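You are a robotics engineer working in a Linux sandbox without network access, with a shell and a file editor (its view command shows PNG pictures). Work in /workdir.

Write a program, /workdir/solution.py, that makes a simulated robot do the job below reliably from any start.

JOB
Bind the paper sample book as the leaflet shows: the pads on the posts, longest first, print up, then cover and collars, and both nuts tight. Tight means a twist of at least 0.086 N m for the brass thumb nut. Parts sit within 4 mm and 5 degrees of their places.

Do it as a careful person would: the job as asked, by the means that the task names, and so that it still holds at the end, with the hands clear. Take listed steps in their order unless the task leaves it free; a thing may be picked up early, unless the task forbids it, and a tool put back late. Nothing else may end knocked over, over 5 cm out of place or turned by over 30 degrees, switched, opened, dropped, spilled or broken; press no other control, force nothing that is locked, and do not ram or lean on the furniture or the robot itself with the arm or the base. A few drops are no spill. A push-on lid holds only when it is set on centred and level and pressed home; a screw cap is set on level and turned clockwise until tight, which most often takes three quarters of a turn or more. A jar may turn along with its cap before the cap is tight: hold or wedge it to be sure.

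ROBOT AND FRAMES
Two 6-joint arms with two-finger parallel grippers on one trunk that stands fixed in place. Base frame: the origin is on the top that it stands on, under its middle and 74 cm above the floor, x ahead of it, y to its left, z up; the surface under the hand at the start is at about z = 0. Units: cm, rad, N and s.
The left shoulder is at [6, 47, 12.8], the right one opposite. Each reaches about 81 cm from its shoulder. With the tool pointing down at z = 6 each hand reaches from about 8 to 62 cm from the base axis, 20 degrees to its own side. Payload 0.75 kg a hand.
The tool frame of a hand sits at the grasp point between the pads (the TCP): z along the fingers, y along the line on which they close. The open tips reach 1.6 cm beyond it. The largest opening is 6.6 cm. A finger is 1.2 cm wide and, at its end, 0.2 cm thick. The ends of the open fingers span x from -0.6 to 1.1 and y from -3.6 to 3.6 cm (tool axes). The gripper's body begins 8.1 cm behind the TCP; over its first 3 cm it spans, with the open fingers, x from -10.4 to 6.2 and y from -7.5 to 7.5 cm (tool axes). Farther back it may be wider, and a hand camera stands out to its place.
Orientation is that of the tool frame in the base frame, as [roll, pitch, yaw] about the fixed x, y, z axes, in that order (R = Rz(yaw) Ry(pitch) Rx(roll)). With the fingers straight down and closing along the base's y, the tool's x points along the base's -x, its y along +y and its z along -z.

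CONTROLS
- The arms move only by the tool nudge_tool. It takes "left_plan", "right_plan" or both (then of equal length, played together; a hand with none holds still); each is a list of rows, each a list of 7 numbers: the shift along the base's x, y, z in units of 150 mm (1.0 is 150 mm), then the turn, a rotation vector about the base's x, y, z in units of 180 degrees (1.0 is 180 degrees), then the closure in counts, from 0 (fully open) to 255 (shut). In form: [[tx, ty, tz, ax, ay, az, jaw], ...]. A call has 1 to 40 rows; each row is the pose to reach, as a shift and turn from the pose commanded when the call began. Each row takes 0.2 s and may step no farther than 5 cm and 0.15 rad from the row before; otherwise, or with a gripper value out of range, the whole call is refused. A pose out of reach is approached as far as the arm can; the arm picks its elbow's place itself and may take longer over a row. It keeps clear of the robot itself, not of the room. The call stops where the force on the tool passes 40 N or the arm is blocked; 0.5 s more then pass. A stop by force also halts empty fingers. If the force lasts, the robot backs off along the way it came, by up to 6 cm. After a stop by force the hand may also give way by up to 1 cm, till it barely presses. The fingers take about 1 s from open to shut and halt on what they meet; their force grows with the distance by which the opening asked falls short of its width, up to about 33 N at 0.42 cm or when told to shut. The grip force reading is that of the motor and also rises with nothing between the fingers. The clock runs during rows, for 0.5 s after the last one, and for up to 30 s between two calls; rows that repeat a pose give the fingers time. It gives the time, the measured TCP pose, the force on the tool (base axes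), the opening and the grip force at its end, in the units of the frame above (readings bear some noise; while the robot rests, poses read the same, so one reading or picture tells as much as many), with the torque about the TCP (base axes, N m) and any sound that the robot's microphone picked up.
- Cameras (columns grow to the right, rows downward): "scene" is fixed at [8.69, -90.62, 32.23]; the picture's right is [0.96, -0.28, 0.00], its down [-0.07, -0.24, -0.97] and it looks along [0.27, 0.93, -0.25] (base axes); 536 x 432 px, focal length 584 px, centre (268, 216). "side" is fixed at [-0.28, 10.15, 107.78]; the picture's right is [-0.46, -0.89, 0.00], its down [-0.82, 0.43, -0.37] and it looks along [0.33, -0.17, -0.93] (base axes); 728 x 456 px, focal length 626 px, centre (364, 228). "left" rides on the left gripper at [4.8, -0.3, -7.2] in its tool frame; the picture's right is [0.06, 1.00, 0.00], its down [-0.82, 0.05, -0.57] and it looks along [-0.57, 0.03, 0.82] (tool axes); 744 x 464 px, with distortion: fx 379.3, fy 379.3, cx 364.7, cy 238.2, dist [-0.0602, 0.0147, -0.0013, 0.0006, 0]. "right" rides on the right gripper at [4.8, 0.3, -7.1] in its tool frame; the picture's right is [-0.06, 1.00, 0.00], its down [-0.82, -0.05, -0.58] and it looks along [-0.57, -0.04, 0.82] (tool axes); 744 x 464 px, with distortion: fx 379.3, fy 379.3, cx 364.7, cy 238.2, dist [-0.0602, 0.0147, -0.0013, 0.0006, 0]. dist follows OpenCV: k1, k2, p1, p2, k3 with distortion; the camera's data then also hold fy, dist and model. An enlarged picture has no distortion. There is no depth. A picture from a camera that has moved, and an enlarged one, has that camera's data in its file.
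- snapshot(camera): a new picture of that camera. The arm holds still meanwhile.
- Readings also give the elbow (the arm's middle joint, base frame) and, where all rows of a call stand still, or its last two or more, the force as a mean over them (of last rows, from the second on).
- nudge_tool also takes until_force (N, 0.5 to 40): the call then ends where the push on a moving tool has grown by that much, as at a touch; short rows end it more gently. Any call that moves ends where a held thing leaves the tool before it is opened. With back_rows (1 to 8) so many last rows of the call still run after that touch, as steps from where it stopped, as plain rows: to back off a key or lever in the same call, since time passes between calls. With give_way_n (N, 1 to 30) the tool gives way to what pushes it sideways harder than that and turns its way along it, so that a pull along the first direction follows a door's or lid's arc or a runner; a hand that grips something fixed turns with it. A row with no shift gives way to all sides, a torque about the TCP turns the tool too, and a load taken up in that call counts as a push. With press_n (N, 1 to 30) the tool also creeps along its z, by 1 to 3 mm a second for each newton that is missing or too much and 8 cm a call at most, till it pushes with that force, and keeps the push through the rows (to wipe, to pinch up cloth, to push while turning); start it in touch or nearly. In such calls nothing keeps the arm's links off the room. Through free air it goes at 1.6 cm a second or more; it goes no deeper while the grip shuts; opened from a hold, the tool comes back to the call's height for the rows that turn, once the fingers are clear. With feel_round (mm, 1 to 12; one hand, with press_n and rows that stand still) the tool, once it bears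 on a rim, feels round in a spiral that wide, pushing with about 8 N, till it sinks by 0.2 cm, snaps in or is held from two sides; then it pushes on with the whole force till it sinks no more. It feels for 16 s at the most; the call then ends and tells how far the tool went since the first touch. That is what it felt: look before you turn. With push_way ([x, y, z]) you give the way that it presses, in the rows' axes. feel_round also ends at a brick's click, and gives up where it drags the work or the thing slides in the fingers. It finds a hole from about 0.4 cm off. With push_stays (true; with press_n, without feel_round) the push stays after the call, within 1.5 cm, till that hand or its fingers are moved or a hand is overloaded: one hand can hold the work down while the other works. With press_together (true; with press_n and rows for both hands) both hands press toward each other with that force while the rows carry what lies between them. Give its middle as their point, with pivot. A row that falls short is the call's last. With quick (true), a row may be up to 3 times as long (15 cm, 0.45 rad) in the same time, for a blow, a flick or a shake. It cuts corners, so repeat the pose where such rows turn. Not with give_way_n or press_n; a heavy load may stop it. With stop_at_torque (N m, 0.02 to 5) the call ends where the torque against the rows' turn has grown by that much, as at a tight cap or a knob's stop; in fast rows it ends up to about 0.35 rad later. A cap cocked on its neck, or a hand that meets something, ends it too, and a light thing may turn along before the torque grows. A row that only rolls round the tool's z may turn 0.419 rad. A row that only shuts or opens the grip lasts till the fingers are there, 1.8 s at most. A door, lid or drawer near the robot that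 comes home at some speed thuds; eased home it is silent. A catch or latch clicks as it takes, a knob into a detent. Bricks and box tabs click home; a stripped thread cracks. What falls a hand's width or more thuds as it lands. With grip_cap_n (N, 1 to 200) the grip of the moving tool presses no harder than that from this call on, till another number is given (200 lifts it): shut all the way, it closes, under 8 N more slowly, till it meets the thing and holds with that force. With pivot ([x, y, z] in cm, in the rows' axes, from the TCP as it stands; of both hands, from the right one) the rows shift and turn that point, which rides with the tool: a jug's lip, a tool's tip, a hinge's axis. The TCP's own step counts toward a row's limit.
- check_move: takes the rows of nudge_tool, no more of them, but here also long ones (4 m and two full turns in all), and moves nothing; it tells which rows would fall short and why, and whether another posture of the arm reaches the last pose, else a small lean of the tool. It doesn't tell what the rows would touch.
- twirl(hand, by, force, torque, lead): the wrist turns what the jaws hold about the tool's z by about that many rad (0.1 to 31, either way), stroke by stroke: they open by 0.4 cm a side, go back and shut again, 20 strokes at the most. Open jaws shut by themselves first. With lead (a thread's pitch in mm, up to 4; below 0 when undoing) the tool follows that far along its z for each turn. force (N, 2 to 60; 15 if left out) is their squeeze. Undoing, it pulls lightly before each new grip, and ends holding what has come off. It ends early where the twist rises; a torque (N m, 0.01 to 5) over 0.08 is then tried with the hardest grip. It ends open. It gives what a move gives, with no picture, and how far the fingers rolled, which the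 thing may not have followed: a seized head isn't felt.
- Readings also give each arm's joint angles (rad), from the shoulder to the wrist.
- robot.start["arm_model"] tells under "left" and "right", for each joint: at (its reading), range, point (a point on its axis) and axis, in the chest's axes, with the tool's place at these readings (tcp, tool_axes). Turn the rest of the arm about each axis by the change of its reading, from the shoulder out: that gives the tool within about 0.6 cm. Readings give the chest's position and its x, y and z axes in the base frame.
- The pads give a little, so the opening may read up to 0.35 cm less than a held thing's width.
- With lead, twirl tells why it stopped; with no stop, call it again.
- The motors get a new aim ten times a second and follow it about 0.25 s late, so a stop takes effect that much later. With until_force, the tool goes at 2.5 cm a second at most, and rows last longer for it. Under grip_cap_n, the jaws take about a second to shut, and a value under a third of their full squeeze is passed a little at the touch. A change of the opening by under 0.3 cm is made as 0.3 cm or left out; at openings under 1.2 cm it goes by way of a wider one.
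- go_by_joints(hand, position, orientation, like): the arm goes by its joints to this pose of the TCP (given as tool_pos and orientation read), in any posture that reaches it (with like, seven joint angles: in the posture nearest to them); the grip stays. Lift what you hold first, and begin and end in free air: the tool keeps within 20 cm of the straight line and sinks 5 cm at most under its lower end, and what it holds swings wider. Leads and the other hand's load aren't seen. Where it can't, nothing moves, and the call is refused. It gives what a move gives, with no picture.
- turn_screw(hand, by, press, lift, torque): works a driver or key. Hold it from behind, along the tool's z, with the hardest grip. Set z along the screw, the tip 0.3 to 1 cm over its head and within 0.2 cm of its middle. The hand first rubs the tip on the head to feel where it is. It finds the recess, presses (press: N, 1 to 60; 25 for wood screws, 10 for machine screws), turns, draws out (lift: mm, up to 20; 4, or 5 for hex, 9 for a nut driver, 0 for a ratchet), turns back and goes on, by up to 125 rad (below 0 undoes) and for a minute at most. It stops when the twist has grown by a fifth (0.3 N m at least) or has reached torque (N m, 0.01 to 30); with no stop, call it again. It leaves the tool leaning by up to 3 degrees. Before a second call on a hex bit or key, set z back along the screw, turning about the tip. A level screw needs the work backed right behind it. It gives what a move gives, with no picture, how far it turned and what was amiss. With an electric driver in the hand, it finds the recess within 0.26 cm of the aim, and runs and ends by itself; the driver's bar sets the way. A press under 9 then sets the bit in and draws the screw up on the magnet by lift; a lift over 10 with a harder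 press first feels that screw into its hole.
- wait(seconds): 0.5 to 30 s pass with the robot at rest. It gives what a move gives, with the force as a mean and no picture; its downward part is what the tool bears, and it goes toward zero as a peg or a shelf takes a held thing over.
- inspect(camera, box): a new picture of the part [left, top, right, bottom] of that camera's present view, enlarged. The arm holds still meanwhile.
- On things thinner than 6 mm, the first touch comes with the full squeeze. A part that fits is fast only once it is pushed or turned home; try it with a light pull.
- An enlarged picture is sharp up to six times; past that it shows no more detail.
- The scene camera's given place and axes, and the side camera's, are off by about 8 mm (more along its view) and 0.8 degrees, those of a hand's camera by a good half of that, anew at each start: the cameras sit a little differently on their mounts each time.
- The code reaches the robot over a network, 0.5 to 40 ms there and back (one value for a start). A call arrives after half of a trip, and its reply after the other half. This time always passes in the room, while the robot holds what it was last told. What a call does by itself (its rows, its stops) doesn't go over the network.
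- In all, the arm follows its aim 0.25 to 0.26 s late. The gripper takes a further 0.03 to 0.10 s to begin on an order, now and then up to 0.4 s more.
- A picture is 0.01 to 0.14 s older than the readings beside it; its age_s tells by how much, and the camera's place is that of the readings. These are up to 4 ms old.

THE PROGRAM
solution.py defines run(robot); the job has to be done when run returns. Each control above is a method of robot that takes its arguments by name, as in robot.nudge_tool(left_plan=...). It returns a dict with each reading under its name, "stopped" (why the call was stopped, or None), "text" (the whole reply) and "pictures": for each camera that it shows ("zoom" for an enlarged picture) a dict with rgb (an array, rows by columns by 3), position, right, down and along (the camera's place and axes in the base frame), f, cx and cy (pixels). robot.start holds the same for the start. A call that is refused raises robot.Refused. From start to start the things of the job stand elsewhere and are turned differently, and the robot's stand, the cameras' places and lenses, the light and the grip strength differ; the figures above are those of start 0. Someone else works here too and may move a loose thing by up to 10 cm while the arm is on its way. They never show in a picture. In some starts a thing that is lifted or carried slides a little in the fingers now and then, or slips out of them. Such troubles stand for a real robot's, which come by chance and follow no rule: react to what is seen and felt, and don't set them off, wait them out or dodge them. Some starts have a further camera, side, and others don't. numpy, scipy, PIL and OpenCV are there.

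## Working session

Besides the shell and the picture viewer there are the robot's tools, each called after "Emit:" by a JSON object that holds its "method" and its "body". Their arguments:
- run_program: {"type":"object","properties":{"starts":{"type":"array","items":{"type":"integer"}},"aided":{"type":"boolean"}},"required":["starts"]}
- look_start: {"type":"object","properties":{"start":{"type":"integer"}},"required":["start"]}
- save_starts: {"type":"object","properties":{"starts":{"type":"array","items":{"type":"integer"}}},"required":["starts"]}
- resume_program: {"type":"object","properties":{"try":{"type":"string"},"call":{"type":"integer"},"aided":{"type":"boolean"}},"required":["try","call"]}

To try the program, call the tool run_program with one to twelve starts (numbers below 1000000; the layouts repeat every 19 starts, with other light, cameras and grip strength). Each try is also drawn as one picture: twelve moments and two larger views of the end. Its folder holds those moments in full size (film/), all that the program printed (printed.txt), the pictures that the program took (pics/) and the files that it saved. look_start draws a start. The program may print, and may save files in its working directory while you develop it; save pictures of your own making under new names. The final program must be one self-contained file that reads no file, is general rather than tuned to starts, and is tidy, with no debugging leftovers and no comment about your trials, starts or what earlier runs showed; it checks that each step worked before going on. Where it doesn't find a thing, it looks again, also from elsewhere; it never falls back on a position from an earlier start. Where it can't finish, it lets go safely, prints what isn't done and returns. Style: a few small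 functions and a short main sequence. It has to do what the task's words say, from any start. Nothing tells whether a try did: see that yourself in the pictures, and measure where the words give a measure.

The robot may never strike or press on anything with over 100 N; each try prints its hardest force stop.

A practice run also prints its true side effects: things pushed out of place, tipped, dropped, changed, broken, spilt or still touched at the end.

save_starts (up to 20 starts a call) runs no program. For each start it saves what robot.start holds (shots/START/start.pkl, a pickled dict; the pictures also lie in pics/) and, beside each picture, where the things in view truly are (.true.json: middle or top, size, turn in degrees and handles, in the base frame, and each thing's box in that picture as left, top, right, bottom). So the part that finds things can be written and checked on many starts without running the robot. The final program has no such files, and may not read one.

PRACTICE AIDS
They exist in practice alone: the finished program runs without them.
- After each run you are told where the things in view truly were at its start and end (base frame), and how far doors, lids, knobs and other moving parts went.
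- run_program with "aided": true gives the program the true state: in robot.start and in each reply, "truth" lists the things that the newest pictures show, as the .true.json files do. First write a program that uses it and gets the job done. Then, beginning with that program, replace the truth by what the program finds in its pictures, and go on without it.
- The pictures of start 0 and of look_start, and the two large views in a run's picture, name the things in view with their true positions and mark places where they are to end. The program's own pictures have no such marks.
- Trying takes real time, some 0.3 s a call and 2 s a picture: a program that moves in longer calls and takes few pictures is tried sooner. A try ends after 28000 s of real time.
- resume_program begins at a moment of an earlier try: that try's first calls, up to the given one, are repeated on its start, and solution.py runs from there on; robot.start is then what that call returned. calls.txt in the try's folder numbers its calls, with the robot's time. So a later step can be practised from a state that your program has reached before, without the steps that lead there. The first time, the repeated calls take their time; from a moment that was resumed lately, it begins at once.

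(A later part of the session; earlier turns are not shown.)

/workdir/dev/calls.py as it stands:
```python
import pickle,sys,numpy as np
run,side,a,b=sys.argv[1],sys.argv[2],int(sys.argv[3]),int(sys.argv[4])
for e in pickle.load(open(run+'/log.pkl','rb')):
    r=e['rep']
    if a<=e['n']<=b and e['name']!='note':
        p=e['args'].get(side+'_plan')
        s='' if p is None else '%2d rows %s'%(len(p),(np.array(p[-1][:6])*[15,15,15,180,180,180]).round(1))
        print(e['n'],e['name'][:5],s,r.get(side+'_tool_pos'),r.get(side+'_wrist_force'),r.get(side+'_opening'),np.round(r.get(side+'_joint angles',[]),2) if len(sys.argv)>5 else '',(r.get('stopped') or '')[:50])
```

```bash
cd /workdir && awk '/PLAN cover/{p=1} p' runs/025_start76/trace.txt | cut -c1-170 | head -130
```

```text
[310] PLAN cover left from [49.  14.4  1.9] 0.0 tilt 24.0 to [40.8 -0.1  6.9] 0.0 True
[314]   fit ok 0.98 [0.4 0.5 0.3] [0.1 0.2 0.1] at [49.07 14.4   1.93]
[316]   fit ok 1.00 [ 0.4 -0.4  0.1] [0.  0.1 0. ] at [49.12 14.37  1.94]
[318]   press [-1.4  1.7 -0.8] [ 0.  -0.1 -0.1] [1.0, -1.7, 2.7]
[319]   grip 255 5.49 [46.8  14.54  3.15]
[321]   held ok 0.93 [0.3 0.1 0.3] [-0.  -0.1  0.2] at [49.27 14.49  5.7 ]
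[325]   posts ok 0.94 [ 0.4 -0.3  0. ] [-0.  0.  0.] at [40.99 -0.08  0.98]
[325]   held ok 0.81 [-0.1  0.   0. ] [-0.1 -0.3 -0.2] at [34.23  0.11  9.93]
[333]   settle True [ 0.3  0.3 -0.9] [-0.7  0.4 -0.1]
[334]   sink [ 3.863e+01 -2.000e-02  9.620e+00] [-1.7, 3.1, 0.4]
[335]   sink [38.6   0.04  9.12] [-3.7, 7.6, -0.7]
[336]   held ok 0.82 [ 0.2  0.  -0.1] [-0.1  0.3  0.2] at [40.95  0.1   7.89]
[337]   press [-0.3  0.6 -0. ] [ 0.3  0.1 -0. ] [-0.1, -3.5, 6.9]
[342]   fit ok 0.90 [ 0.1 -0.6 -0.6] [-0.6 -0.1  1.4] at [41.   -0.14  6.82]
[350]   press [-1.2 -1.4  3.8] [-0.4  0.1 -0.5] [-3.6, 4.1, 13.9]
[359]   settle True [-0.1 -0.8 -1. ] [-0.3 -2.6  0.2]
[360]   grip 255 5.52 [29.13 -0.09  2.71]
[362] STATE 362
[362] PLAN collar right from [16.2 -6.5  0.3] 45.0 tilt 12.0 to [40.8 -1.9  7.2] 15.0 True
[367]   examine0 ok 1.00 [-1.1  0.8  1.3] [-0.  0.  0.] at [16.14 -6.42  0.43]
[369]   fit ok 0.99 [0.2 0.3 0.3] [-0.  0. -0.] at [16.16 -6.39  0.46]
[372]   press [-0.5 -2.2  0.2] [-0.1  0.1 -0.3] [0.4, 1.2, 3.7]
[373]   grip 255 1.33 [16.07 -6.72  1.93]
[375]   held ok 0.78 [0.5 0.3 0.5] [-0.1  0.   0. ] at [16.24 -6.49  4.27]
[378]   posts ok 0.86 [-0.8  0.1  0.6] [ 0.  -0.  -0.4] at [40.91 -0.08  1.19]
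[378]   held ok 0.86 [-0.1 -0.   0.1] [ 0.1  0.  -0. ] at [42.07 -1.66 10.88]
[382]   settle True [ 0.2  0.1 -1. ] [ 0.1 -0.4 -0.2]
[383]   sink [40.52 -2.02  9.96] [-5.9, -8.2, -1.3]
[384]   sink [40.52 -2.01  9.46] [0.6, 1.5, 3.5]
[385]   held ok 0.76 [ 0.  -0.1 -0. ] [-0.1 -0.1 -0. ] at [40.87 -1.98  8.03]
[386]   press [-0.9 -0.9 -1.4] [-0.1 -0.2 -0.1] [8.7, 11.6, 1.1]
[391]   fit ok 0.81 [ 0.1 -0.5 -1. ] [-0.  0. -0.] at [40.9  -1.93  7.29]
[391] STATE 391
[391] PLAN collar right from [47.  -6.   0.3] 105.0 tilt 24.0 to [40.8  1.7  7.2] 15.0 True
[395]   examine0 ok 1.00 [ 0.1 -3.1  1.4] [-0.  0. -0.] at [46.76 -6.06  0.44]
[397]   fit ok 0.99 [-0.2  0.4  0.4] [-0. -0. -0.] at [46.74 -6.02  0.48]
[399]   press [-1.9 -0.5 -0.3] [ 0.2  0.2 -0.3] [-2.9, -1.1, 3.3]
[400]   grip 255 1.4 [46.65 -6.3   1.99]
[402]   held ok 0.90 [ 0.1 -0.1  0.3] [-0.8  0.  -0. ] at [46.6  -6.09  4.24]
[405]   posts ok 0.95 [-0.4 -0.5 -0.4] [-0.  -0.   0.2] at [40.87 -0.13  1.15]
[405]   held ok 0.90 [-0.1 -0.  -0. ] [ 0.1 -0.1 -0. ] at [42.01  1.97 11.55]
[411]   settle True [0.1 0.1 0.6] [-0.9  0.2  0.1]
[412]   sink [40.64  1.67 10.16] [-0.5, 1.7, 2.5]
[413]   sink [40.63  1.59  9.56] [-1.2, -1.6, 1.8]
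[414]   sink [40.61  1.61  9.11] [-3.3, -6.0, 0.4]
[415]   held ok 0.65 [-0.1 -0.   0.1] [-0. -0.  0.] at [40.85  1.61  7.62]
[416]   press [-0.4 -0.9 -1.7] [-0.3 -0.1 -0. ] [5.7, 14.8, 0.5]
[421]   fit ok 0.85 [ 0.3 -0.1 -0.4] [-0.  0. -0.] at [40.9   1.66  7.31]
[421] STATE 421
[421] PLAN nut right from [ 41.2 -45.2   0.6] -15.0 tilt 0.0 to [40.8 -1.9  8.1] 0.0 True
[425]   examine0 ok 1.00 [ 1.  -0.1  1.3] [0. 0. 0.] at [ 41.35 -45.26   0.73]
[427]   fit ok 0.97 [0.2 0.1 1.2] [-0. -0. -0.] at [ 41.37 -45.25   0.85]
[429]   press [-1.2 -0.5 -0.1] [-0.1 -0.2  0.1] [-1.6, 0.8, 7.3]
[430]   grip 255 1.4 [ 41.26 -45.3    1.84]
[432]   held ok 0.93 [-0.6  0.1  0.8] [-0.1 -0.7 -0. ] at [ 41.42 -45.33   4.64]
[435]   posts ok 0.89 [0.5 0.1 0.5] [ 0.   0.  -0.6] at [40.91 -0.12  1.2 ]
[435]   held ok 1.00 [ 0.2 -0.  -0.3] [-0.2 -0.2 -0. ] at [41.6  -2.8  11.15]
[444]   settle True [ 0.3  0.  -1.3] [ 0.5 -0.4 -0. ]
[445]   sink [40.86 -1.94 10.28] [-0.1, -0.1, 11.2]
[446]   sink [40.86 -1.93 10.28] [3.1, 3.2, 19.6]
[447]   sink [40.89 -1.91 10.28] [-4.6, -5.9, 16.9]
[448]   sink [40.89 -1.89  9.91] [3.7, 6.8, 23.7]
[449]   held ok 0.92 [ 0.3 -0.1  3.8] [-0.1 -0.6  0. ] at [40.99 -1.94  9.34]
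[453]   posts BAD 0.40 [-0.4  0.1  5.6] [-0.  -0.   0.4] at [40.87 -0.12  1.76]
[453]   held ok 0.72 [ 0.4  0.1 -0.2] [-0.1 -0.2  0. ] at [40.59 -2.1  10.37]
[457]   posts ok 0.84 [-0.4  0.3  5.3] [-0.  -0.   0.7] at [40.87 -0.1   1.73]
[457]   held ok 0.96 [ 0. -0.  0.] [-0.1 -0.1  0. ] at [41.82 -3.55 11.24]
[469]   settle False [-1.4 -0.6 -2.4] [-0.2  0.7 -0.2]
[470]   sink [40.65 -1.9   9.92] [-8.5, -9.4, -3.3]
[471]   held ok 0.88 [-0.1 -0.1  0.7] [-0.2 -0.6  0. ] at [40.75 -1.93  9.37]
[472]   roll -2.69 [40.68 -1.86  9.87] [3.1, 5.3, 10.9] [-0.08, -0.02, 0.03] 
[477]   fit ok 1.00 [-2.  -0.5  1.4] [-0. -0. -0.] at [40.68 -1.95  9.32]
[479]   roll 2.69 [40.75 -2.3  11.12] [5.6, 7.8, 0.9] [-0.17, 0.07, -0.04] 
[482]   grip 255 1.36 [40.75 -1.92 10.31]
[483]   roll -2.69 [40.79 -1.8  10.31] [6.7, 10.9, 6.6] [-0.25, -0.03, 0.02] 
[485]   fit ok 0.78 [-1.5 -2.  -0.5] [-0. -0. -0.] at [40.72 -2.1   9.27]
[486]   roll 2.69 [40.99 -2.09  9.33] [7.6, 7.8, 2.2] [-0.13, 0.13, -0.02] 
[491]   grip 255 1.36 [40.81 -1.92 10.71]
[492]   roll -2.69 [40.74 -1.85 10.7 ] [7.5, 10.8, 9.0] [-0.13, 0.16, 0.07] 
[494]   fit ok 0.83 [-1.4 -2.3 -0.6] [-0. -0.  0.] at [40.74 -2.13  9.2 ]
[495]   roll 2.69 [40.75 -1.94 10.19] [-6.5, -7.7, -3.2] [0.11, -0.06, 0.02] 
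[500]   grip 255 1.4 [40.87 -1.81 10.75]
[501]   roll -2.69 [41.   -1.74 10.7 ] [9.6, 11.5, 4.7] [0.0, 0.11, 0.03] 
[503]   fit ok 0.82 [ 0.8 -2.1 -0.5] [-0. -0. -0.] at [40.95 -2.11  9.16]
[504]   roll 2.69 [41.03 -1.83  9.97] [3.7, 4.3, 1.6] [-0.09, 0.05, -0.01] 
[507]   grip 255 1.4 [40.81 -1.96 10.53]
[508]   roll -2.69 [40.79 -1.91 10.45] [5.5, 9.1, 8.8] [-0.08, 0.18, 0.05] 
[510]   fit ok 0.75 [-0.5 -1.3 -1. ] [-0. -0. -0.] at [40.82 -2.03  9.05]
[511]   roll 2.69 [40.94 -2.11  9.44] [6.5, 7.0, 1.1] [-0.1, 0.13, -0.04] 
[516]   grip 255 1.4 [40.88 -1.87 10.48]
[517]   roll -2.69 [40.98 -1.8  10.43] [10.0, 13.1, 5.7] [-0.03, 0.06, 0.03] 
[519]   fit ok 0.78 [ 0.7 -1.8 -0.5] [-0. -0.  0.] at [40.94 -2.08  9.  ]
[520]   roll 2.69 [41.06 -1.95  9.27] [0.2, 0.9, -1.3] [0.06, -0.01, 0.02] 
[525]   grip 255 1.43 [40.92 -1.89 10.35]
[526]   roll -2.69 [40.86 -1.88 10.28] [3.4, 3.6, 3.6] [0.1, -0.09, 0.04] 
[528]   fit ok 0.72 [-0.1 -2.2 -0.7] [-0. -0.  0.] at [40.86 -2.12  8.94]
[529]   roll 2.69 [41.12 -2.06  9.41] [0.1, -0.8, -2.8] [0.08, -0.09, -0.04] 
[532]   grip 255 1.4 [40.87 -1.78 10.35]
[533]   roll -1.78 [40.73 -1.65 10.73] [-9.2, -9.2, -6.2] [0.12, -0.22, -0.13] STOP
[539]   twist 0.181 q5 -1.96
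[545]   twist 0.174 q5 -2.16
[547] STATE 547
[547] PLAN nut right from [50.8 -6.5  0.6] 0.0 tilt 12.0 to [ 8.  10.   0.6] 45.0 False
[551]   examine0 ok 1.00 [-0.1 -0.9  1.4] [-0.  0. -0.] at [50.74 -6.59  0.74]
[553]   fit ok 0.92 [-0.3  0.1  0.9] [ 0. -0.  0.] at [50.71 -6.58  0.83]
[557]   press [-1.7  0.1 -1.1] [0.1 0.1 0.2] [-1.3, 1.6, 5.3]
[558]   grip 255 1.4 [50.49 -6.71  1.88]
[560]   held ok 0.93 [-1.1 -0.   0.9] [-0.4  1.5 -0. ] at [50.61 -6.64  4.64]
[565]   press [-0.6 -1.7 -0.2] [-0.4 -0.1  0.1] [-1.4, 2.2, 10.2]
[567] PLAN nut left from [ 8.  10.   0.6] -45.0 tilt 0.0 to [40.8  1.7  8.1] 0.0 True
[572]   examine0 ok 0.98 [ 0.7 -0.7 -0. ] [ 0. -0. -0.] at [8.07 9.68 0.6 ]
[574]   fit ok 0.97 [ 0.1 -0.2  0.7] [-0.  0. -0.] at [8.07 9.65 0.66]
[576]   press [0.  0.9 0.6] [0.  0.1 0. ] [0.8, -0.6, 3.0]
[577]   grip 255 1.4 [8.11 9.79 1.7 ]
[579]   held ok 1.00 [-0.1  0.2  0.4] [-0.3 -0.  -0. ] at [8.14 9.77 4.71]
[582]   posts BAD 0.21 [-2.9 -1.8 -0. ] [ 0. -0.  0.] at [40.7  -0.26  0.98]
[582]   held ok 0.83 [ 0.1 -0.  -0.2] [-0.2 -0.2  0. ] at [40.66  1.84 10.8 ]
[584]   posts BAD 0.00 [0. 0. 0.] [0. 0. 0.] at [40.99 -0.08  0.98]
[584]   held ok 0.97 [-0.   0.   0.1] [0.2 0.  0. ] at [41.3   3.2   8.98]
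[587]   posts BAD 0.78 [ 2.1 -1.6  0. ] [ 0.  0. -0.] at [41.2  -0.24  0.98]
[587]   held ok 0.90 [ 0.   0.  -0.1] [-0.2 -0.2 -0. ] at [41.15  3.02 10.85]
[589]   posts BAD 0.56 [ 3.  -1.8  0. ] [ 0.  0. -0.] at [41.3  -0.26  0.99]
[589]   held ok 0.97 [ 0.1 -0.  -0.1] [0.1 0.2 0. ] at [41.73  3.48 10.34]
[592]   posts BAD 0.00 [0. 0. 0.] [-0.  0. -0.] at [40.99 -0.08  0.98]
[592]   held ok 0.93 [ 0.1  0.  -0.2] [ 0.3  0.1 -0. ] at [40.34  2.41 10.86]
[592] PRINT nut: it cannot be lined up with the posts
[597]   press [ 0.6  0.7 -0.5] [0.1 0.2 0.3] [-0.7, -0.4, 16.9]
[599] PLAN nut left from [ 8.  10.   0.6] -45.0 tilt 0.0 to [40.8  1.7  8.1] 0.0 True
[603]   examine0 ok 0.98 [ 0.1 -1.  -0.1] [ 0. -0. -0.] at [ 8.01 10.15  0.59]
[605]   fit ok 1.00 [ 0.4 -0.2  0.6] [-0. -0.  0.] at [ 8.05 10.13  0.65]
```

```bash
cd /workdir && ls runs/025_start76/ | grep -E "d04[2-5]" ; cat mont.py; cat an46.py; python dev/calls.py runs/025_start76 right 435 458
```

```text
d0421_collar_fit.jpg
d0425_nut_examine0.jpg
d0427_nut_fit.jpg
d0432_nut_held.jpg
d0435_nut_held.jpg
d0435_post_posts.jpg
d0449_nut_held.jpg
d0453_nut_held.jpg
d0453_post_posts.jpg
d0457_nut_held.jpg
d0457_post_posts.jpg
import sys,cv2,numpy as np
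def montage(ims,cols=2,out='v.png',w=None,labels=None):
    if w: ims=[cv2.resize(i,(w,int(i.shape[0]*w/i.shape[1])),interpolation=cv2.INTER_AREA) for i in ims]
    H=max(i.shape[0] for i in ims);W=max(i.shape[1] for i in ims)
    rows=(len(ims)+cols-1)//cols
    M=np.zeros((rows*H,cols*W,3),np.uint8)
    for k,i in enumerate(ims):
        y,x=(k//cols)*H,(k%cols)*W
        M[y:y+i.shape[0],x:x+i.shape[1]]=i
        if labels: cv2.putText(M,str(labels[k]),(x+4,y+16),0,0.5,(0,255,255),1)
    cv2.imwrite(out,M)
if __name__=='__main__':
    a=sys.argv[1:]
    cols=int(a[0]); w=int(a[1])
    montage([cv2.imread(f) for f in a[2:]],cols,w=w or None,labels=[f.split('/')[-1][:-4] for f in a[2:]])
from dev.util import *
L,P=load(sys.argv[1]);a,b=int(sys.argv[2]),int(sys.argv[3])
P=[e for e in P if a<=e['n']<=b]
montage([cv2.imread(e['file']) for e in P],int(sys.argv[4]) if len(sys.argv)>4 else 4,w=int(sys.argv[5]) if len(sys.argv)>5 else 420,labels=[e['n'] for e in P])
435 inspe  None None None  
436 nudge  4 rows [-0.8  0.7  1.1  1.9 -0.3 -0.5] [40.61, -2.01, 11.91] [-4.9, -6.5, -3.4] 1.4  
437 nudge  5 rows [ 0.3 -0.  -1.6 -0.1  0.3 -0.1] [40.62, -1.96, 9.5] [11.4, 13.6, 4.0] 1.36  
438 nudge  7 rows [ 0.1 -0.   0.8  0.1 -0.4  0. ] [40.68, -1.87, 10.6] [0.1, 0.3, -1.9] 1.36  
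439 nudge  7 rows [ 0.1 -0.1 -0.3 -0.4 -0.1 -0.1] [40.82, -2.06, 11.04] [4.2, 6.0, 2.4] 1.36  
440 nudge  7 rows [-0.1  0.1 -0.8 -0.   0.5  0.2] [40.68, -1.96, 10.15] [8.6, 10.5, 6.4] 1.36  
441 nudge  7 rows [ 0.  -0.   0.  -0.1 -0.1  0. ] [40.64, -2.02, 10.16] [-1.5, -0.9, -1.8] 1.36  
442 nudge  7 rows [ 0.1  0.   0.   0.1 -0.2 -0. ] [40.79, -1.92, 10.79] [1.6, 3.5, 0.5] 1.36  
443 nudge  7 rows [-0.1 -0.1 -0.5 -0.3  0.3  0. ] [40.78, -2.01, 10.21] [-7.3, -9.7, -3.1] 1.36  
444 nudge  7 rows [-0.1  0.   0.   0.1  0.2 -0.1] [40.75, -1.98, 10.15] [-4.6, -5.3, -2.0] 1.36  
445 nudge  5 rows [-0.1 -0.1 -1.9 -1.5  1.2 -0. ] [40.75, -1.99, 10.12] [-0.1, -0.1, 11.2] 1.36  
446 nudge  5 rows [-0.  -0.  -0.5 -0.4  0.3  0. ] [40.75, -1.98, 10.12] [3.1, 3.2, 19.6] 1.36  
447 nudge  5 rows [-0.  -0.  -0.5 -0.4  0.3 -0. ] [40.77, -1.96, 10.12] [-4.6, -5.9, 16.9] 1.36  
448 nudge  5 rows [-0.  -0.  -0.6 -0.4  0.3  0. ] [40.77, -1.94, 9.75] [3.7, 6.8, 23.7] 1.33  
449 inspe  None None None  
450 nudge  3 rows [-0.1 -0.1  2.2  0.2 -0.1 -0.1] [40.75, -2.32, 9.84] [-5.8, -8.3, 0.8] 1.3  
451 nudge  3 rows [-0.5  0.1  3.6  2.5 -0.8  0.3] [40.22, -2.28, 11.6] [-3.1, -4.5, -3.5] 1.3  
452 nudge  3 rows [ 0.2  0.1  0.1  0.6 -1.  -0.1] [40.33, -2.14, 10.82] [9.9, 10.1, 0.9] 1.3  
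453 inspe  None None None  
454 nudge  3 rows [-0.3 -0.3  1.2  0.1  0.   0. ] [40.11, -2.42, 11.68] [0.7, 0.9, -3.5] 1.3  
455 nudge  3 rows [ 1.7 -1.2 -0.2  0.7 -0.2 -0.2] [41.57, -3.52, 11.8] [3.9, 6.8, -0.2] 1.3  
456 nudge  3 rows [ 0.1 -0.1 -0.1 -0.2 -0.3 -0. ] [41.58, -3.58, 11.68] [10.5, 12.9, 2.3] 1.3  
457 inspe  None None None  
458 nudge  4 rows [-1.5  1.7 -2.  -1.2  1.6  0.9] [40.34, -2.09, 12.09] [-0.1, -1.0, 1.6] 1.3  
```

```bash
cd /workdir && R=runs/025_start76; python mont.py 2 744 $R/d0435_post_posts.jpg $R/d0449_nut_held.jpg $R/d0453_post_posts.jpg $R/d0457_post_posts.jpg
```

```text
(no output)
```

View /workdir/v.png

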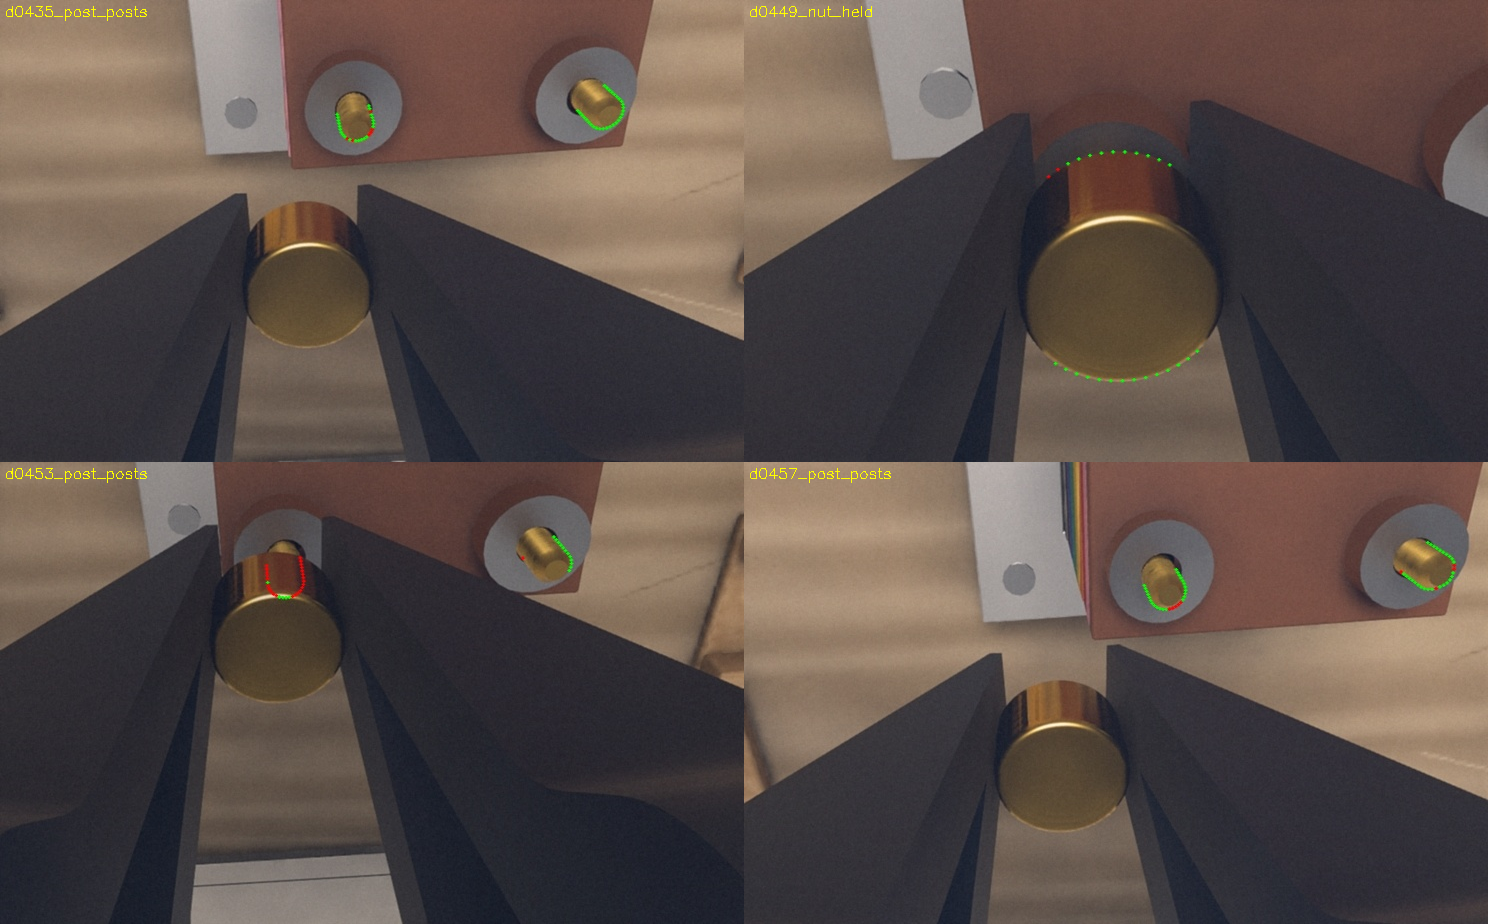

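```bash
cd /workdir && cat dev/calls.py dev/util.py; python dev/calls.py runs/025_start76 right 433 446 j
```

```text
import pickle,sys,numpy as np
run,side,a,b=sys.argv[1],sys.argv[2],int(sys.argv[3]),int(sys.argv[4])
for e in pickle.load(open(run+'/log.pkl','rb')):
    r=e['rep']
    if a<=e['n']<=b and e['name']!='note':
        p=e['args'].get(side+'_plan')
        s='' if p is None else '%2d rows %s'%(len(p),(np.array(p[-1][:6])*[15,15,15,180,180,180]).round(1))
        print(e['n'],e['name'][:5],s,r.get(side+'_tool_pos'),r.get(side+'_wrist_force'),r.get(side+'_opening'),np.round(r.get(side+'_joint angles',[]),2) if len(sys.argv)>5 else '',(r.get('stopped') or '')[:50])
import numpy as np, pickle, cv2, glob, json, os, sys
sys.path.insert(0,'/workdir')
np.set_printoptions(precision=3,suppress=True,linewidth=200)
from mont import montage
def load(run):
    """log entries with their pictures attached"""
    L=pickle.load(open(run+'/log.pkl','rb'))
    files=sorted((f for f in glob.glob(run+'/pics/*.png') if not os.path.basename(f).startswith('000')),key=lambda f:int(os.path.basename(f).split('_')[0]))
    total=sum(len(e['rep'].get('pictures',{})) for e in L[1:]); files=files[max(len(files)-total,0):]
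    k=0; last=L[0]['rep']; out=[]; note={}
    for e in L[1:]:
        if e['name']=='note' and e['tag']=='pic': note=e['args']
        if 'left_tool_pos' in e['rep']: last=e['rep']
        for c,p in e['rep'].get('pictures',{}).items():
            if k>=len(files): break
            assert c in files[k],(c,files[k])
            out.append(dict(n=e['n'],cam=e['args'].get('camera'),kind=c,file=files[k],meta=p,read=last,note=note)); k+=1
    return L,out
def pic(e):
    p=dict(e['meta']); p['rgb']=cv2.imread(e['file'])[:,:,::-1].copy(); return p
class Fake:
    def __init__(s,L,run=None):
        s.start=dict(L[0]['rep'])
        if run:
            s.start['pictures']={c:dict(p,rgb=cv2.imread(f'{run}/pics/000_{c}.png')[:,:,::-1].copy()) for c,p in s.start['pictures'].items()}
def lib(*names):
    import types
    m=types.ModuleType('S'); src=''.join(open(f).read() for f in sorted(glob.glob('/workdir/src/*.py')) if not names or os.path.basename(f)[0] in names)
    open('/tmp/lib_src.py','w').write(src)
    exec(compile(src,'/tmp/lib_src.py','exec'),m.__dict__); return m
def views(S,run,side,kinds=None):
    L,P=load(run); a=S.Arm(Fake(L),side); out=[]
    for e in P:
        if e['cam']!=side or (kinds and e['note'].get('what') not in kinds): continue
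        a.take(e['read']); v=S.View(a,pic(e)); v.e=e; v.note=e['note']; out.append(v)
    sv=[v for v in out if v.note.get('what')=='survey']
    if sv: a.table=np.median(np.concatenate([S.tones(v.rgb[5:150:3,::3]).reshape(-1,3) for v in sv]),0)
    return L,a,out
def draw(S,v,fits,k=1,mask=True):
    im=cv2.resize(v.rgb[...,::-1],None,fx=k,fy=k,interpolation=cv2.INTER_CUBIC)
    if mask:
        c,_=cv2.findContours(cv2.resize(v.hidden,None,fx=k,fy=k),cv2.RETR_LIST,cv2.CHAIN_APPROX_NONE);cv2.drawContours(im,c,-1,(255,0,0),1)
    for f in fits:
        for p,h,s in zip(v.pixels(S.apply(f.pose,f.points)),f.hits,f.shown):
            if s: cv2.circle(im,tuple(np.int32(((p+.5)*k-.5)*16)),20,(0,255,0) if h else (0,0,255),-1,cv2.LINE_AA,4)
    return im
def calibrated(S,run,kinds=None):
    CAL=pickle.load(open('/workdir/cal.pkl','rb'));arms=[];VV=[]
    for side,(e,l) in zip(('left','right'),CAL[run][0]):
        L,a,V=views(S,run,side,kinds);a.errors,a.lens=e.copy(),l;a.errors[:6]*=a.signs;arms.append(a);VV+=V
    for v in VV:v.place()
    return L,arms,VV,CAL[run][1]
def surveyed(S,run,kinds=None):
    """arms and views of a run that noted its calibration"""
    L,P=load(run);note=[e for e in L if e.get('tag')=='cal'][0]['args'];F=Fake(L,run)
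    arms=[S.Arm(F,s) for s in ('left','right')]
    for a,(e,l) in zip(arms,note['cal']):
        a.errors,a.lens=e.copy(),l
        if int(os.path.basename(run)[:3])<=23: a.errors[:6]*=a.signs
    V=[]
    for e in P:
        if kinds and e['note'].get('what') not in kinds: continue
        a=arms[e['cam']=='right'];a.take(e['read']);v=S.View(a,pic(e));v.e=e;v.note=e['note'];V.append(v)
    for a in arms: a.table=np.median(np.concatenate([S.tones(v.rgb[5:150:3,::3]).reshape(-1,3) for v in V if v.note.get('what')=='survey' and v.arm is a]),0)
    return L,arms,V,note['places']
def fits(S,run,want=''):
    """(entry, view) for each fit noted in a run"""
    L,P=load(run);F=Fake(L);P={e['n']:e for e in P};out=[];arms={}
    F=Fake(pickle.load(open(sorted(glob.glob("/workdir/runs/*_"+run.split("_")[-1]+"/log.pkl"))[0],"rb")))
    for e in pickle.load(open(run+'/fits.pkl','rb')):
        if want not in e['name'] or e['n'] not in P: continue
        a=S.Arm(F,e['side']);a.errors,a.lens,a.table=e['errors']*np.r_[a.signs if int(os.path.basename(run)[:3])<=23 else np.ones(6),np.ones(5)],e['lens'],e['table'];a.take(P[e['n']]['read'])
        out.append((e,S.View(a,pic(P[e['n']]))))
    return out
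433 nudge  5 rows [-0.   0.   6.6  0.  -0.2 -0. ] [41.39, -45.28, 11.89] [1.2, -0.4, -4.7] 1.4 [0.05 0.05 0.   1.88 0.   1.22 0.27] 
434 nudge 18 rows [-0.5 42.6 -0.9 -0.5  1.8 14.8] [41.41, -2.8, 11.94] [-8.3, -9.5, -2.9] 1.4 [ 0.9   0.92  0.    0.46 -0.01  1.78  0.86] 
435 inspe  None None None [] 
436 nudge  4 rows [-0.8  0.7  1.1  1.9 -0.3 -0.5] [40.61, -2.01, 11.91] [-4.9, -6.5, -3.4] 1.4 [0.92 0.92 0.   0.46 0.   1.77 0.89] 
437 nudge  5 rows [ 0.3 -0.  -1.6 -0.1  0.3 -0.1] [40.62, -1.96, 9.5] [11.4, 13.6, 4.0] 1.36 [0.91 0.91 0.   0.56 0.01 1.69 0.89] 
438 nudge  7 rows [ 0.1 -0.   0.8  0.1 -0.4  0. ] [40.68, -1.87, 10.6] [0.1, 0.3, -1.9] 1.36 [0.91 0.91 0.   0.52 0.01 1.72 0.88] 
439 nudge  7 rows [ 0.1 -0.1 -0.3 -0.4 -0.1 -0.1] [40.82, -2.06, 11.04] [4.2, 6.0, 2.4] 1.36 [ 0.91  0.9   0.    0.53 -0.    1.71  0.89] 
440 nudge  7 rows [-0.1  0.1 -0.8 -0.   0.5  0.2] [40.68, -1.96, 10.15] [8.6, 10.5, 6.4] 1.36 [0.91 0.89 0.   0.58 0.01 1.68 0.89] 
441 nudge  7 rows [ 0.  -0.   0.  -0.1 -0.1  0. ] [40.64, -2.02, 10.16] [-1.5, -0.9, -1.8] 1.36 [0.91 0.89 0.   0.58 0.   1.68 0.89] 
442 nudge  7 rows [ 0.1  0.   0.   0.1 -0.2 -0. ] [40.79, -1.92, 10.79] [1.6, 3.5, 0.5] 1.36 [0.91 0.88 0.   0.57 0.   1.68 0.89] 
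443 nudge  7 rows [-0.1 -0.1 -0.5 -0.3  0.3  0. ] [40.78, -2.01, 10.21] [-7.3, -9.7, -3.1] 1.36 [0.91 0.89 0.   0.58 0.   1.68 0.88] 
444 nudge  7 rows [-0.1  0.   0.   0.1  0.2 -0.1] [40.75, -1.98, 10.15] [-4.6, -5.3, -2.0] 1.36 [0.91 0.89 0.   0.58 0.   1.67 0.89] 
445 nudge  5 rows [-0.1 -0.1 -1.9 -1.5  1.2 -0. ] [40.75, -1.99, 10.12] [-0.1, -0.1, 11.2] 1.36 [0.91 0.88 0.   0.59 0.   1.67 0.89] 
446 nudge  5 rows [-0.  -0.  -0.5 -0.4  0.3  0. ] [40.75, -1.98, 10.12] [3.1, 3.2, 19.6] 1.36 [0.91 0.88 0.   0.59 0.   1.66 0.89] 
```

```bash
cd /workdir && awk '/PLAN nut/{p=1} p' runs/025_start59/trace.txt | grep -vE "roll|twist|grip 255 1.[34]|sink|settle" | cut -c1-170 | head -70; echo; awk '/PLAN nut/{p=1} p' runs/025_start71/trace.txt | grep -E "PLAN|PRINT|examine" | cut -c1-170 | head -40; echo;  awk '/PLAN collar/{p=1} p' runs/025_start72/trace.txt | grep -E "PLAN|PRINT|examine" | cut -c1-170 | head -30
```

```text
[484] PLAN nut left from [30.   0.8  0.6] -45.0 tilt 0.0 to [40.6 11.9  8.1] 0.0 True
[488]   examine0 ok 1.00 [-0.1  0.  -1. ] [ 0.  0. -0.] at [29.99  0.5   0.5 ]
[490]   fit ok 0.97 [ 0.  -0.3  0.5] [-0.  0. -0.] at [29.99  0.47  0.55]
[492]   press [-0.2  1.9 -1. ] [ 0.  -0.1  0.1] [0.3, 0.0, 8.3]
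[495]   held ok 0.97 [-0.2  0.3 -0.1] [-0.1 -0.9  0. ] at [30.02  0.45  4.31]
[499]   posts ok 0.89 [-0.2  0.2  0.3] [-0.   0.  -0.2] at [40.73 10.04  0.87]
[499]   held ok 1.00 [ 0.3  0.  -0.7] [-0.1 -0.1 -0. ] at [41.7  12.01 10.68]
[511]   held ok 0.97 [-0.4 -0.   0.8] [-0.3 -0.5 -0. ] at [40.68 11.84  8.48]
[517]   fit ok 0.93 [-0.5  0.2  1. ] [ 0. -0. -0.] at [40.67 11.87  8.42]
[525]   fit ok 0.93 [-1.9 -0.8 -1.3] [-0.  0. -0.] at [40.53 11.76  8.29]
[533]   fit ok 0.92 [-1.3 -0.9 -0.7] [ 0.  0. -0.] at [40.59 11.75  8.22]
[540]   fit ok 0.98 [-1.1 -0.6 -0.9] [ 0.  0. -0.] at [40.62 11.79  8.14]
[548]   fit ok 0.97 [-1.2 -0.7 -0.4] [-0.  0.  0.] at [40.61 11.77  8.1 ]
[557]   fit ok 0.93 [-1.2 -1.  -0.7] [0. 0. 0.] at [40.61 11.74  8.03]
[564]   fit ok 0.95 [-1.  -0.8 -0.7] [0. 0. 0.] at [40.63 11.77  7.95]
[596] STATE 596
[596] PLAN nut right from [ 45.  -20.8   0.6] 15.0 tilt 0.0 to [12.  -6.   0.6] 45.0 False
[600]   examine1 ok 0.98 [0.1 1.2 3.7] [ 0.  -0.  13.7] at [ 45.01 -20.88   0.97]
[600] PLAN nut right from [ 45.  -20.9   1. ] -1.0 tilt 40.0 to [ 16.  -20.    0.6] -45.0 False
[603]   examine1 ok 1.00 [-8.6  0.8  3.4] [-0.   0.  -0.4] at [ 44.64 -20.92   0.94]
[603] PLAN nut right from [ 44.6 -20.9   0.9] 178.0 tilt 40.0 to [ 16.  -20.    0.6] -45.0 False
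[607]   examine1 ok 0.82 [ 3.8 -1.1  4.3] [-0.  -0.   0.6] at [ 44.88 -20.61   1.03]
[609]   fit ok 0.70 [-0.7  0.3 -0. ] [ 0. -0. -0.] at [ 44.81 -20.58   1.03]
[612]   press [-1.3 -0.1 -2.3] [-0.2  0.1 -0.1] [-13.2, -6.0, 0.4]
[615]   held ok 0.93 [ 1.1 -0.   0.3] [-0.1 -0.5  2.6] at [ 44.91 -20.27   4.69]
[620]   press [ 0.4 -0.4 -0.2] [ 0.1 -0.1 -0.3] [2.8, -0.1, 6.0]
[622] PLAN nut right from [ 16.  -20.    0.6] -45.0 tilt 40.0 to [ 16.  -20.    0.6] -45.0 False
[626]   examine1 ok 0.93 [0.9 0.8 3.7] [-0.  -0.  -2.9] at [ 16.09 -19.92   0.97]
[628]   fit ok 0.78 [ 0.3 -0.7 -0.2] [-0.  -0.   3.4] at [ 16.12 -19.99   0.95]
[632]   press [ 0.4 -0.4 -1.6] [-0.   0.2  0.1] [-0.2, -6.3, 1.7]
[635]   held BAD 0.31 [  8.2 -13.7  -9.6] [  0.8  -0.4 -60. ] at [ 16.77 -21.36   3.72]
[641]   press [ 0.5  1.  -0.1] [ 0.2 -0.1  0.1] [-7.0, -7.9, 19.7]
[642] PRINT nut: stopped in row 2 (right hand): the force on the tool passed its limit at 49 N (the readings are from after the stop); the commanded pose is now the measu
[642] PLAN nut right from [ 16.  -20.    0.6] -45.0 tilt 40.0 to [ 16.  -20.    0.6] -45.0 False
[646]   examine1 ok 1.00 [-0.8  2.4  4.2] [0.  0.  1.1] at [ 15.92 -19.76   1.02]
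[646] PLAN nut right from [ 15.9 -19.8   1. ] 136.0 tilt 40.0 to [ 16.  -20.    0.6] -45.0 False
[650]   examine1 ok 0.98 [ 0.6 -2.3  3.2] [ 0.   0.  -0.3] at [ 16.06 -19.98   0.92]
[650] PLAN nut right from [ 16.1 -20.    0.9] -44.0 tilt 40.0 to [ 16.  -20.    0.6] -45.0 False
[654]   examine1 ok 1.00 [-0.8  2.2  4.4] [0.  0.  0.5] at [ 15.92 -19.78   1.04]
[654] PLAN nut right from [ 15.9 -19.8   1. ] 136.0 tilt 40.0 to [ 16.  -20.    0.6] -45.0 False
[658]   examine1 ok 0.98 [ 3.4 -4.6  3.6] [ -0.    0.  -30.5] at [ 16.09 -19.96   0.96]
[658] PLAN nut right from [ 16.1 -20.    1. ] -44.0 tilt 40.0 to [ 16.  -20.    0.6] -45.0 False
[662]   examine1 ok 0.98 [-0.9  2.4  4.3] [0.  0.  0.2] at [ 15.91 -19.76   1.03]
[662] PLAN nut right from [ 15.9 -19.8   1. ] 136.0 tilt 40.0 to [ 16.  -20.    0.6] -45.0 False
[666]   examine1 ok 0.98 [ 0.9 -2.1  3.3] [-0.   0.  -0.1] at [ 16.09 -19.96   0.93]
[666] PLAN nut right from [ 16.1 -20.    0.9] -44.0 tilt 40.0 to [ 16.  -20.    0.6] -45.0 False
[670]   examine1 ok 1.00 [-0.9  2.5  4.3] [0.  0.  0.1] at [ 15.91 -19.75   1.03]
[670] PLAN nut right from [ 15.9 -19.8   1. ] 136.0 tilt 40.0 to [ 16.  -20.    0.6] -45.0 False
[674]   examine1 ok 0.98 [ 0.6 -1.9  3.2] [-0.  -0.  -0.6] at [ 16.06 -19.94   0.92]
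[674] PLAN nut right from [ 16.1 -19.9   0.9] -45.0 tilt 40.0 to [ 16.  -20.    0.6] -45.0 False
[678]   examine1 ok 1.00 [-0.9  2.2  4.3] [0.  0.  1.3] at [ 15.91 -19.78   1.03]
[678] PLAN nut right from [ 15.9 -19.8   1. ] 137.0 tilt 40.0 to [ 16.  -20.    0.6] -45.0 False
[682]   examine1 ok 0.97 [ 0.8 -2.1  3.3] [ 0.   0.  -0.9] at [ 16.08 -19.96   0.93]
[682] PLAN nut right from [ 16.1 -20.    0.9] -44.0 tilt 40.0 to [ 16.  -20.    0.6] -45.0 False
[686]   examine1 ok 0.98 [-0.9  2.3  4.3] [0.  0.  0.6] at [ 15.91 -19.77   1.03]
[686] PLAN nut right from [ 15.9 -19.8   1. ] 136.0 tilt 40.0 to [ 16.  -20.    0.6] -45.0 False
[690]   examine1 ok 0.98 [ 3.  -4.4  3.3] [-0.  -0.  -0.7] at [ 16.05 -19.94   0.93]
[690] PLAN nut right from [ 16.1 -19.9   0.9] -44.0 tilt 40.0 to [ 16.  -20.    0.6] -45.0 False
[694]   examine1 ok 1.00 [-0.8  2.3  4.3] [0.  0.  0.9] at [ 15.92 -19.77   1.03]
[694] PLAN nut right from [ 15.9 -19.8   1. ] 137.0 tilt 40.0 to [ 16.  -20.    0.6] -45.0 False
[698]   examine1 ok 0.98 [ 0.7 -2.   3.3] [-0.  -0.  -0.8] at [ 16.07 -19.95   0.93]
[700] PRINT Not done: nut

[398] PLAN nut right from [34.8 -6.8  0.6] 90.0 tilt 0.0 to [40.2 -1.9  8.1] -0.0 True
[402]   examine0 ok 0.92 [-0.2  0.2  1.8] [-0. -0. -0.] at [34.73 -6.73  0.78]
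[496] PLAN nut left from [27.  -7.5  0.6] -75.0 tilt 0.0 to [40.3  1.7  8.1] -0.0 True
[500]   examine2 ok 0.98 [ 0.8 -1.3 -1.2] [ 0. -0.  0.] at [27.08 -7.38  0.48]
[500] PLAN nut right from [27.1 -7.4  0.5] 90.0 tilt 40.0 to [ 16.  -20.    0.6] -45.0 False
[505]   examine none
[505] PRINT nut: it is not where it was seen
[537] PLAN nut left from [27.  -7.5  0.6] -75.0 tilt 0.0 to [40.3  1.7  8.1] -0.0 True
[540]   examine2 ok 0.98 [ 1.  -1.1 -1.3] [ 0. -0.  0.] at [27.1  -7.36  0.47]
[540] PLAN nut right from [27.1 -7.4  0.5] 105.0 tilt 40.0 to [ 36.  -36.    0.6] -75.0 False
[545]   examine none
[545] PRINT nut: it is not where it was seen
[545] PLAN FAIL nut
[545] PRINT nut: no hand can get at it
[545] PLAN nut right from [48.5 -6.5  0.6] 150.0 tilt 0.0 to [12.  -6.   0.6] 45.0 False
[548]   examine none
[548] PRINT nut: it is not where it was seen
[580] PLAN nut right from [46.5 -4.5  0.6] 150.0 tilt 0.0 to [12.  -6.   0.6] 45.0 False
[583]   examine none
[583] PRINT nut: it is not where it was seen
[615] PLAN FAIL nut
[615] PRINT nut: no hand can get at it
[645] PLAN nut left from [27.  -7.5  0.6] -75.0 tilt 0.0 to [40.3  1.7  8.1] -0.0 True
[648]   examine2 ok 0.98 [ 0.8 -1.  -1.3] [ 0. -0.  0.] at [27.08 -7.35  0.47]
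[648] PLAN nut right from [27.1 -7.4  0.5] 105.0 tilt 40.0 to [ 36.  -36.    0.6] -75.0 False
[653]   examine none
[653] PRINT nut: it is not where it was seen
[685] PLAN FAIL nut
[685] PRINT nut: no hand can get at it
[715] PLAN FAIL nut
[715] PRINT nut: no hand can get at it
[745] PLAN nut right from [ 62.2 -37.2   0.6] 135.0 tilt 24.0 to [13.  -5.   0.6] 30.0 False
[748]   examine none
[748] PRINT nut: it is not where it was seen
[780] PLAN FAIL nut
[780] PRINT nut: no hand can get at it
[810] PLAN FAIL nut
[810] PRINT nut: no hand can get at it
[840] PLAN FAIL nut
[840] PRINT nut: no hand can get at it

[349] PLAN collar right from [ 54.2 -36.    0.3] 0.0 tilt 12.0 to [40.9 -1.3  7.2] 16.0 True
[353]   examine0 ok 1.00 [-0.9 -0.1  0.5] [-0.  0. -0.] at [ 54.16 -36.01   0.35]
[377] PLAN FAIL collar
[377] PRINT collar: no hand can get at it
[408] PLAN collar right from [ 21.8 -40.2   0.3] -90.0 tilt 24.0 to [40.8  2.3  7.2] 16.0 True
[411]   examine none
[411] PRINT collar: it is not where it was seen
[443] PLAN FAIL collar
[443] PRINT collar: no hand can get at it
[473] PLAN FAIL collar
[473] PRINT collar: no hand can get at it
[503] PLAN FAIL collar
[503] PRINT collar: no hand can get at it
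[533] PLAN collar right from [ 21.5 -42.    0.3] -75.0 tilt 24.0 to [40.8  2.3  7.2] 16.0 True
[536]   examine none
[536] PRINT collar: it is not where it was seen
[568] PLAN collar left from [10.  65.   0.3] 0.0 tilt 12.0 to [40.8  2.3  7.2] -14.0 True
[572]   examine none
[572] PRINT collar: it is not where it was seen
[604] PLAN collar left from [64.8 19.5  0.3] 120.0 tilt 24.0 to [40.8  2.3  7.2] 46.0 True
[607]   examine none
[607] PRINT collar: it is not where it was seen
[639] PLAN collar right from [54.2 -7.   0.3] 45.0 tilt 24.0 to [40.8  2.3  7.2] 16.0 True
[642]   examine none
[642] PRINT collar: it is not where it was seen
[674] PLAN collar right from [ 59.  -34.5   0.3] -15.0 tilt 24.0 to [40.8  2.3  7.2] 16.0 True
[677]   examine none
[677] PRINT collar: it is not where it was seen
[709] PLAN collar left from [63.2 19.8  0.3] 120.0 tilt 24.0 to [40.8  2.3  7.2] 46.0 True
[712]   examine none
```

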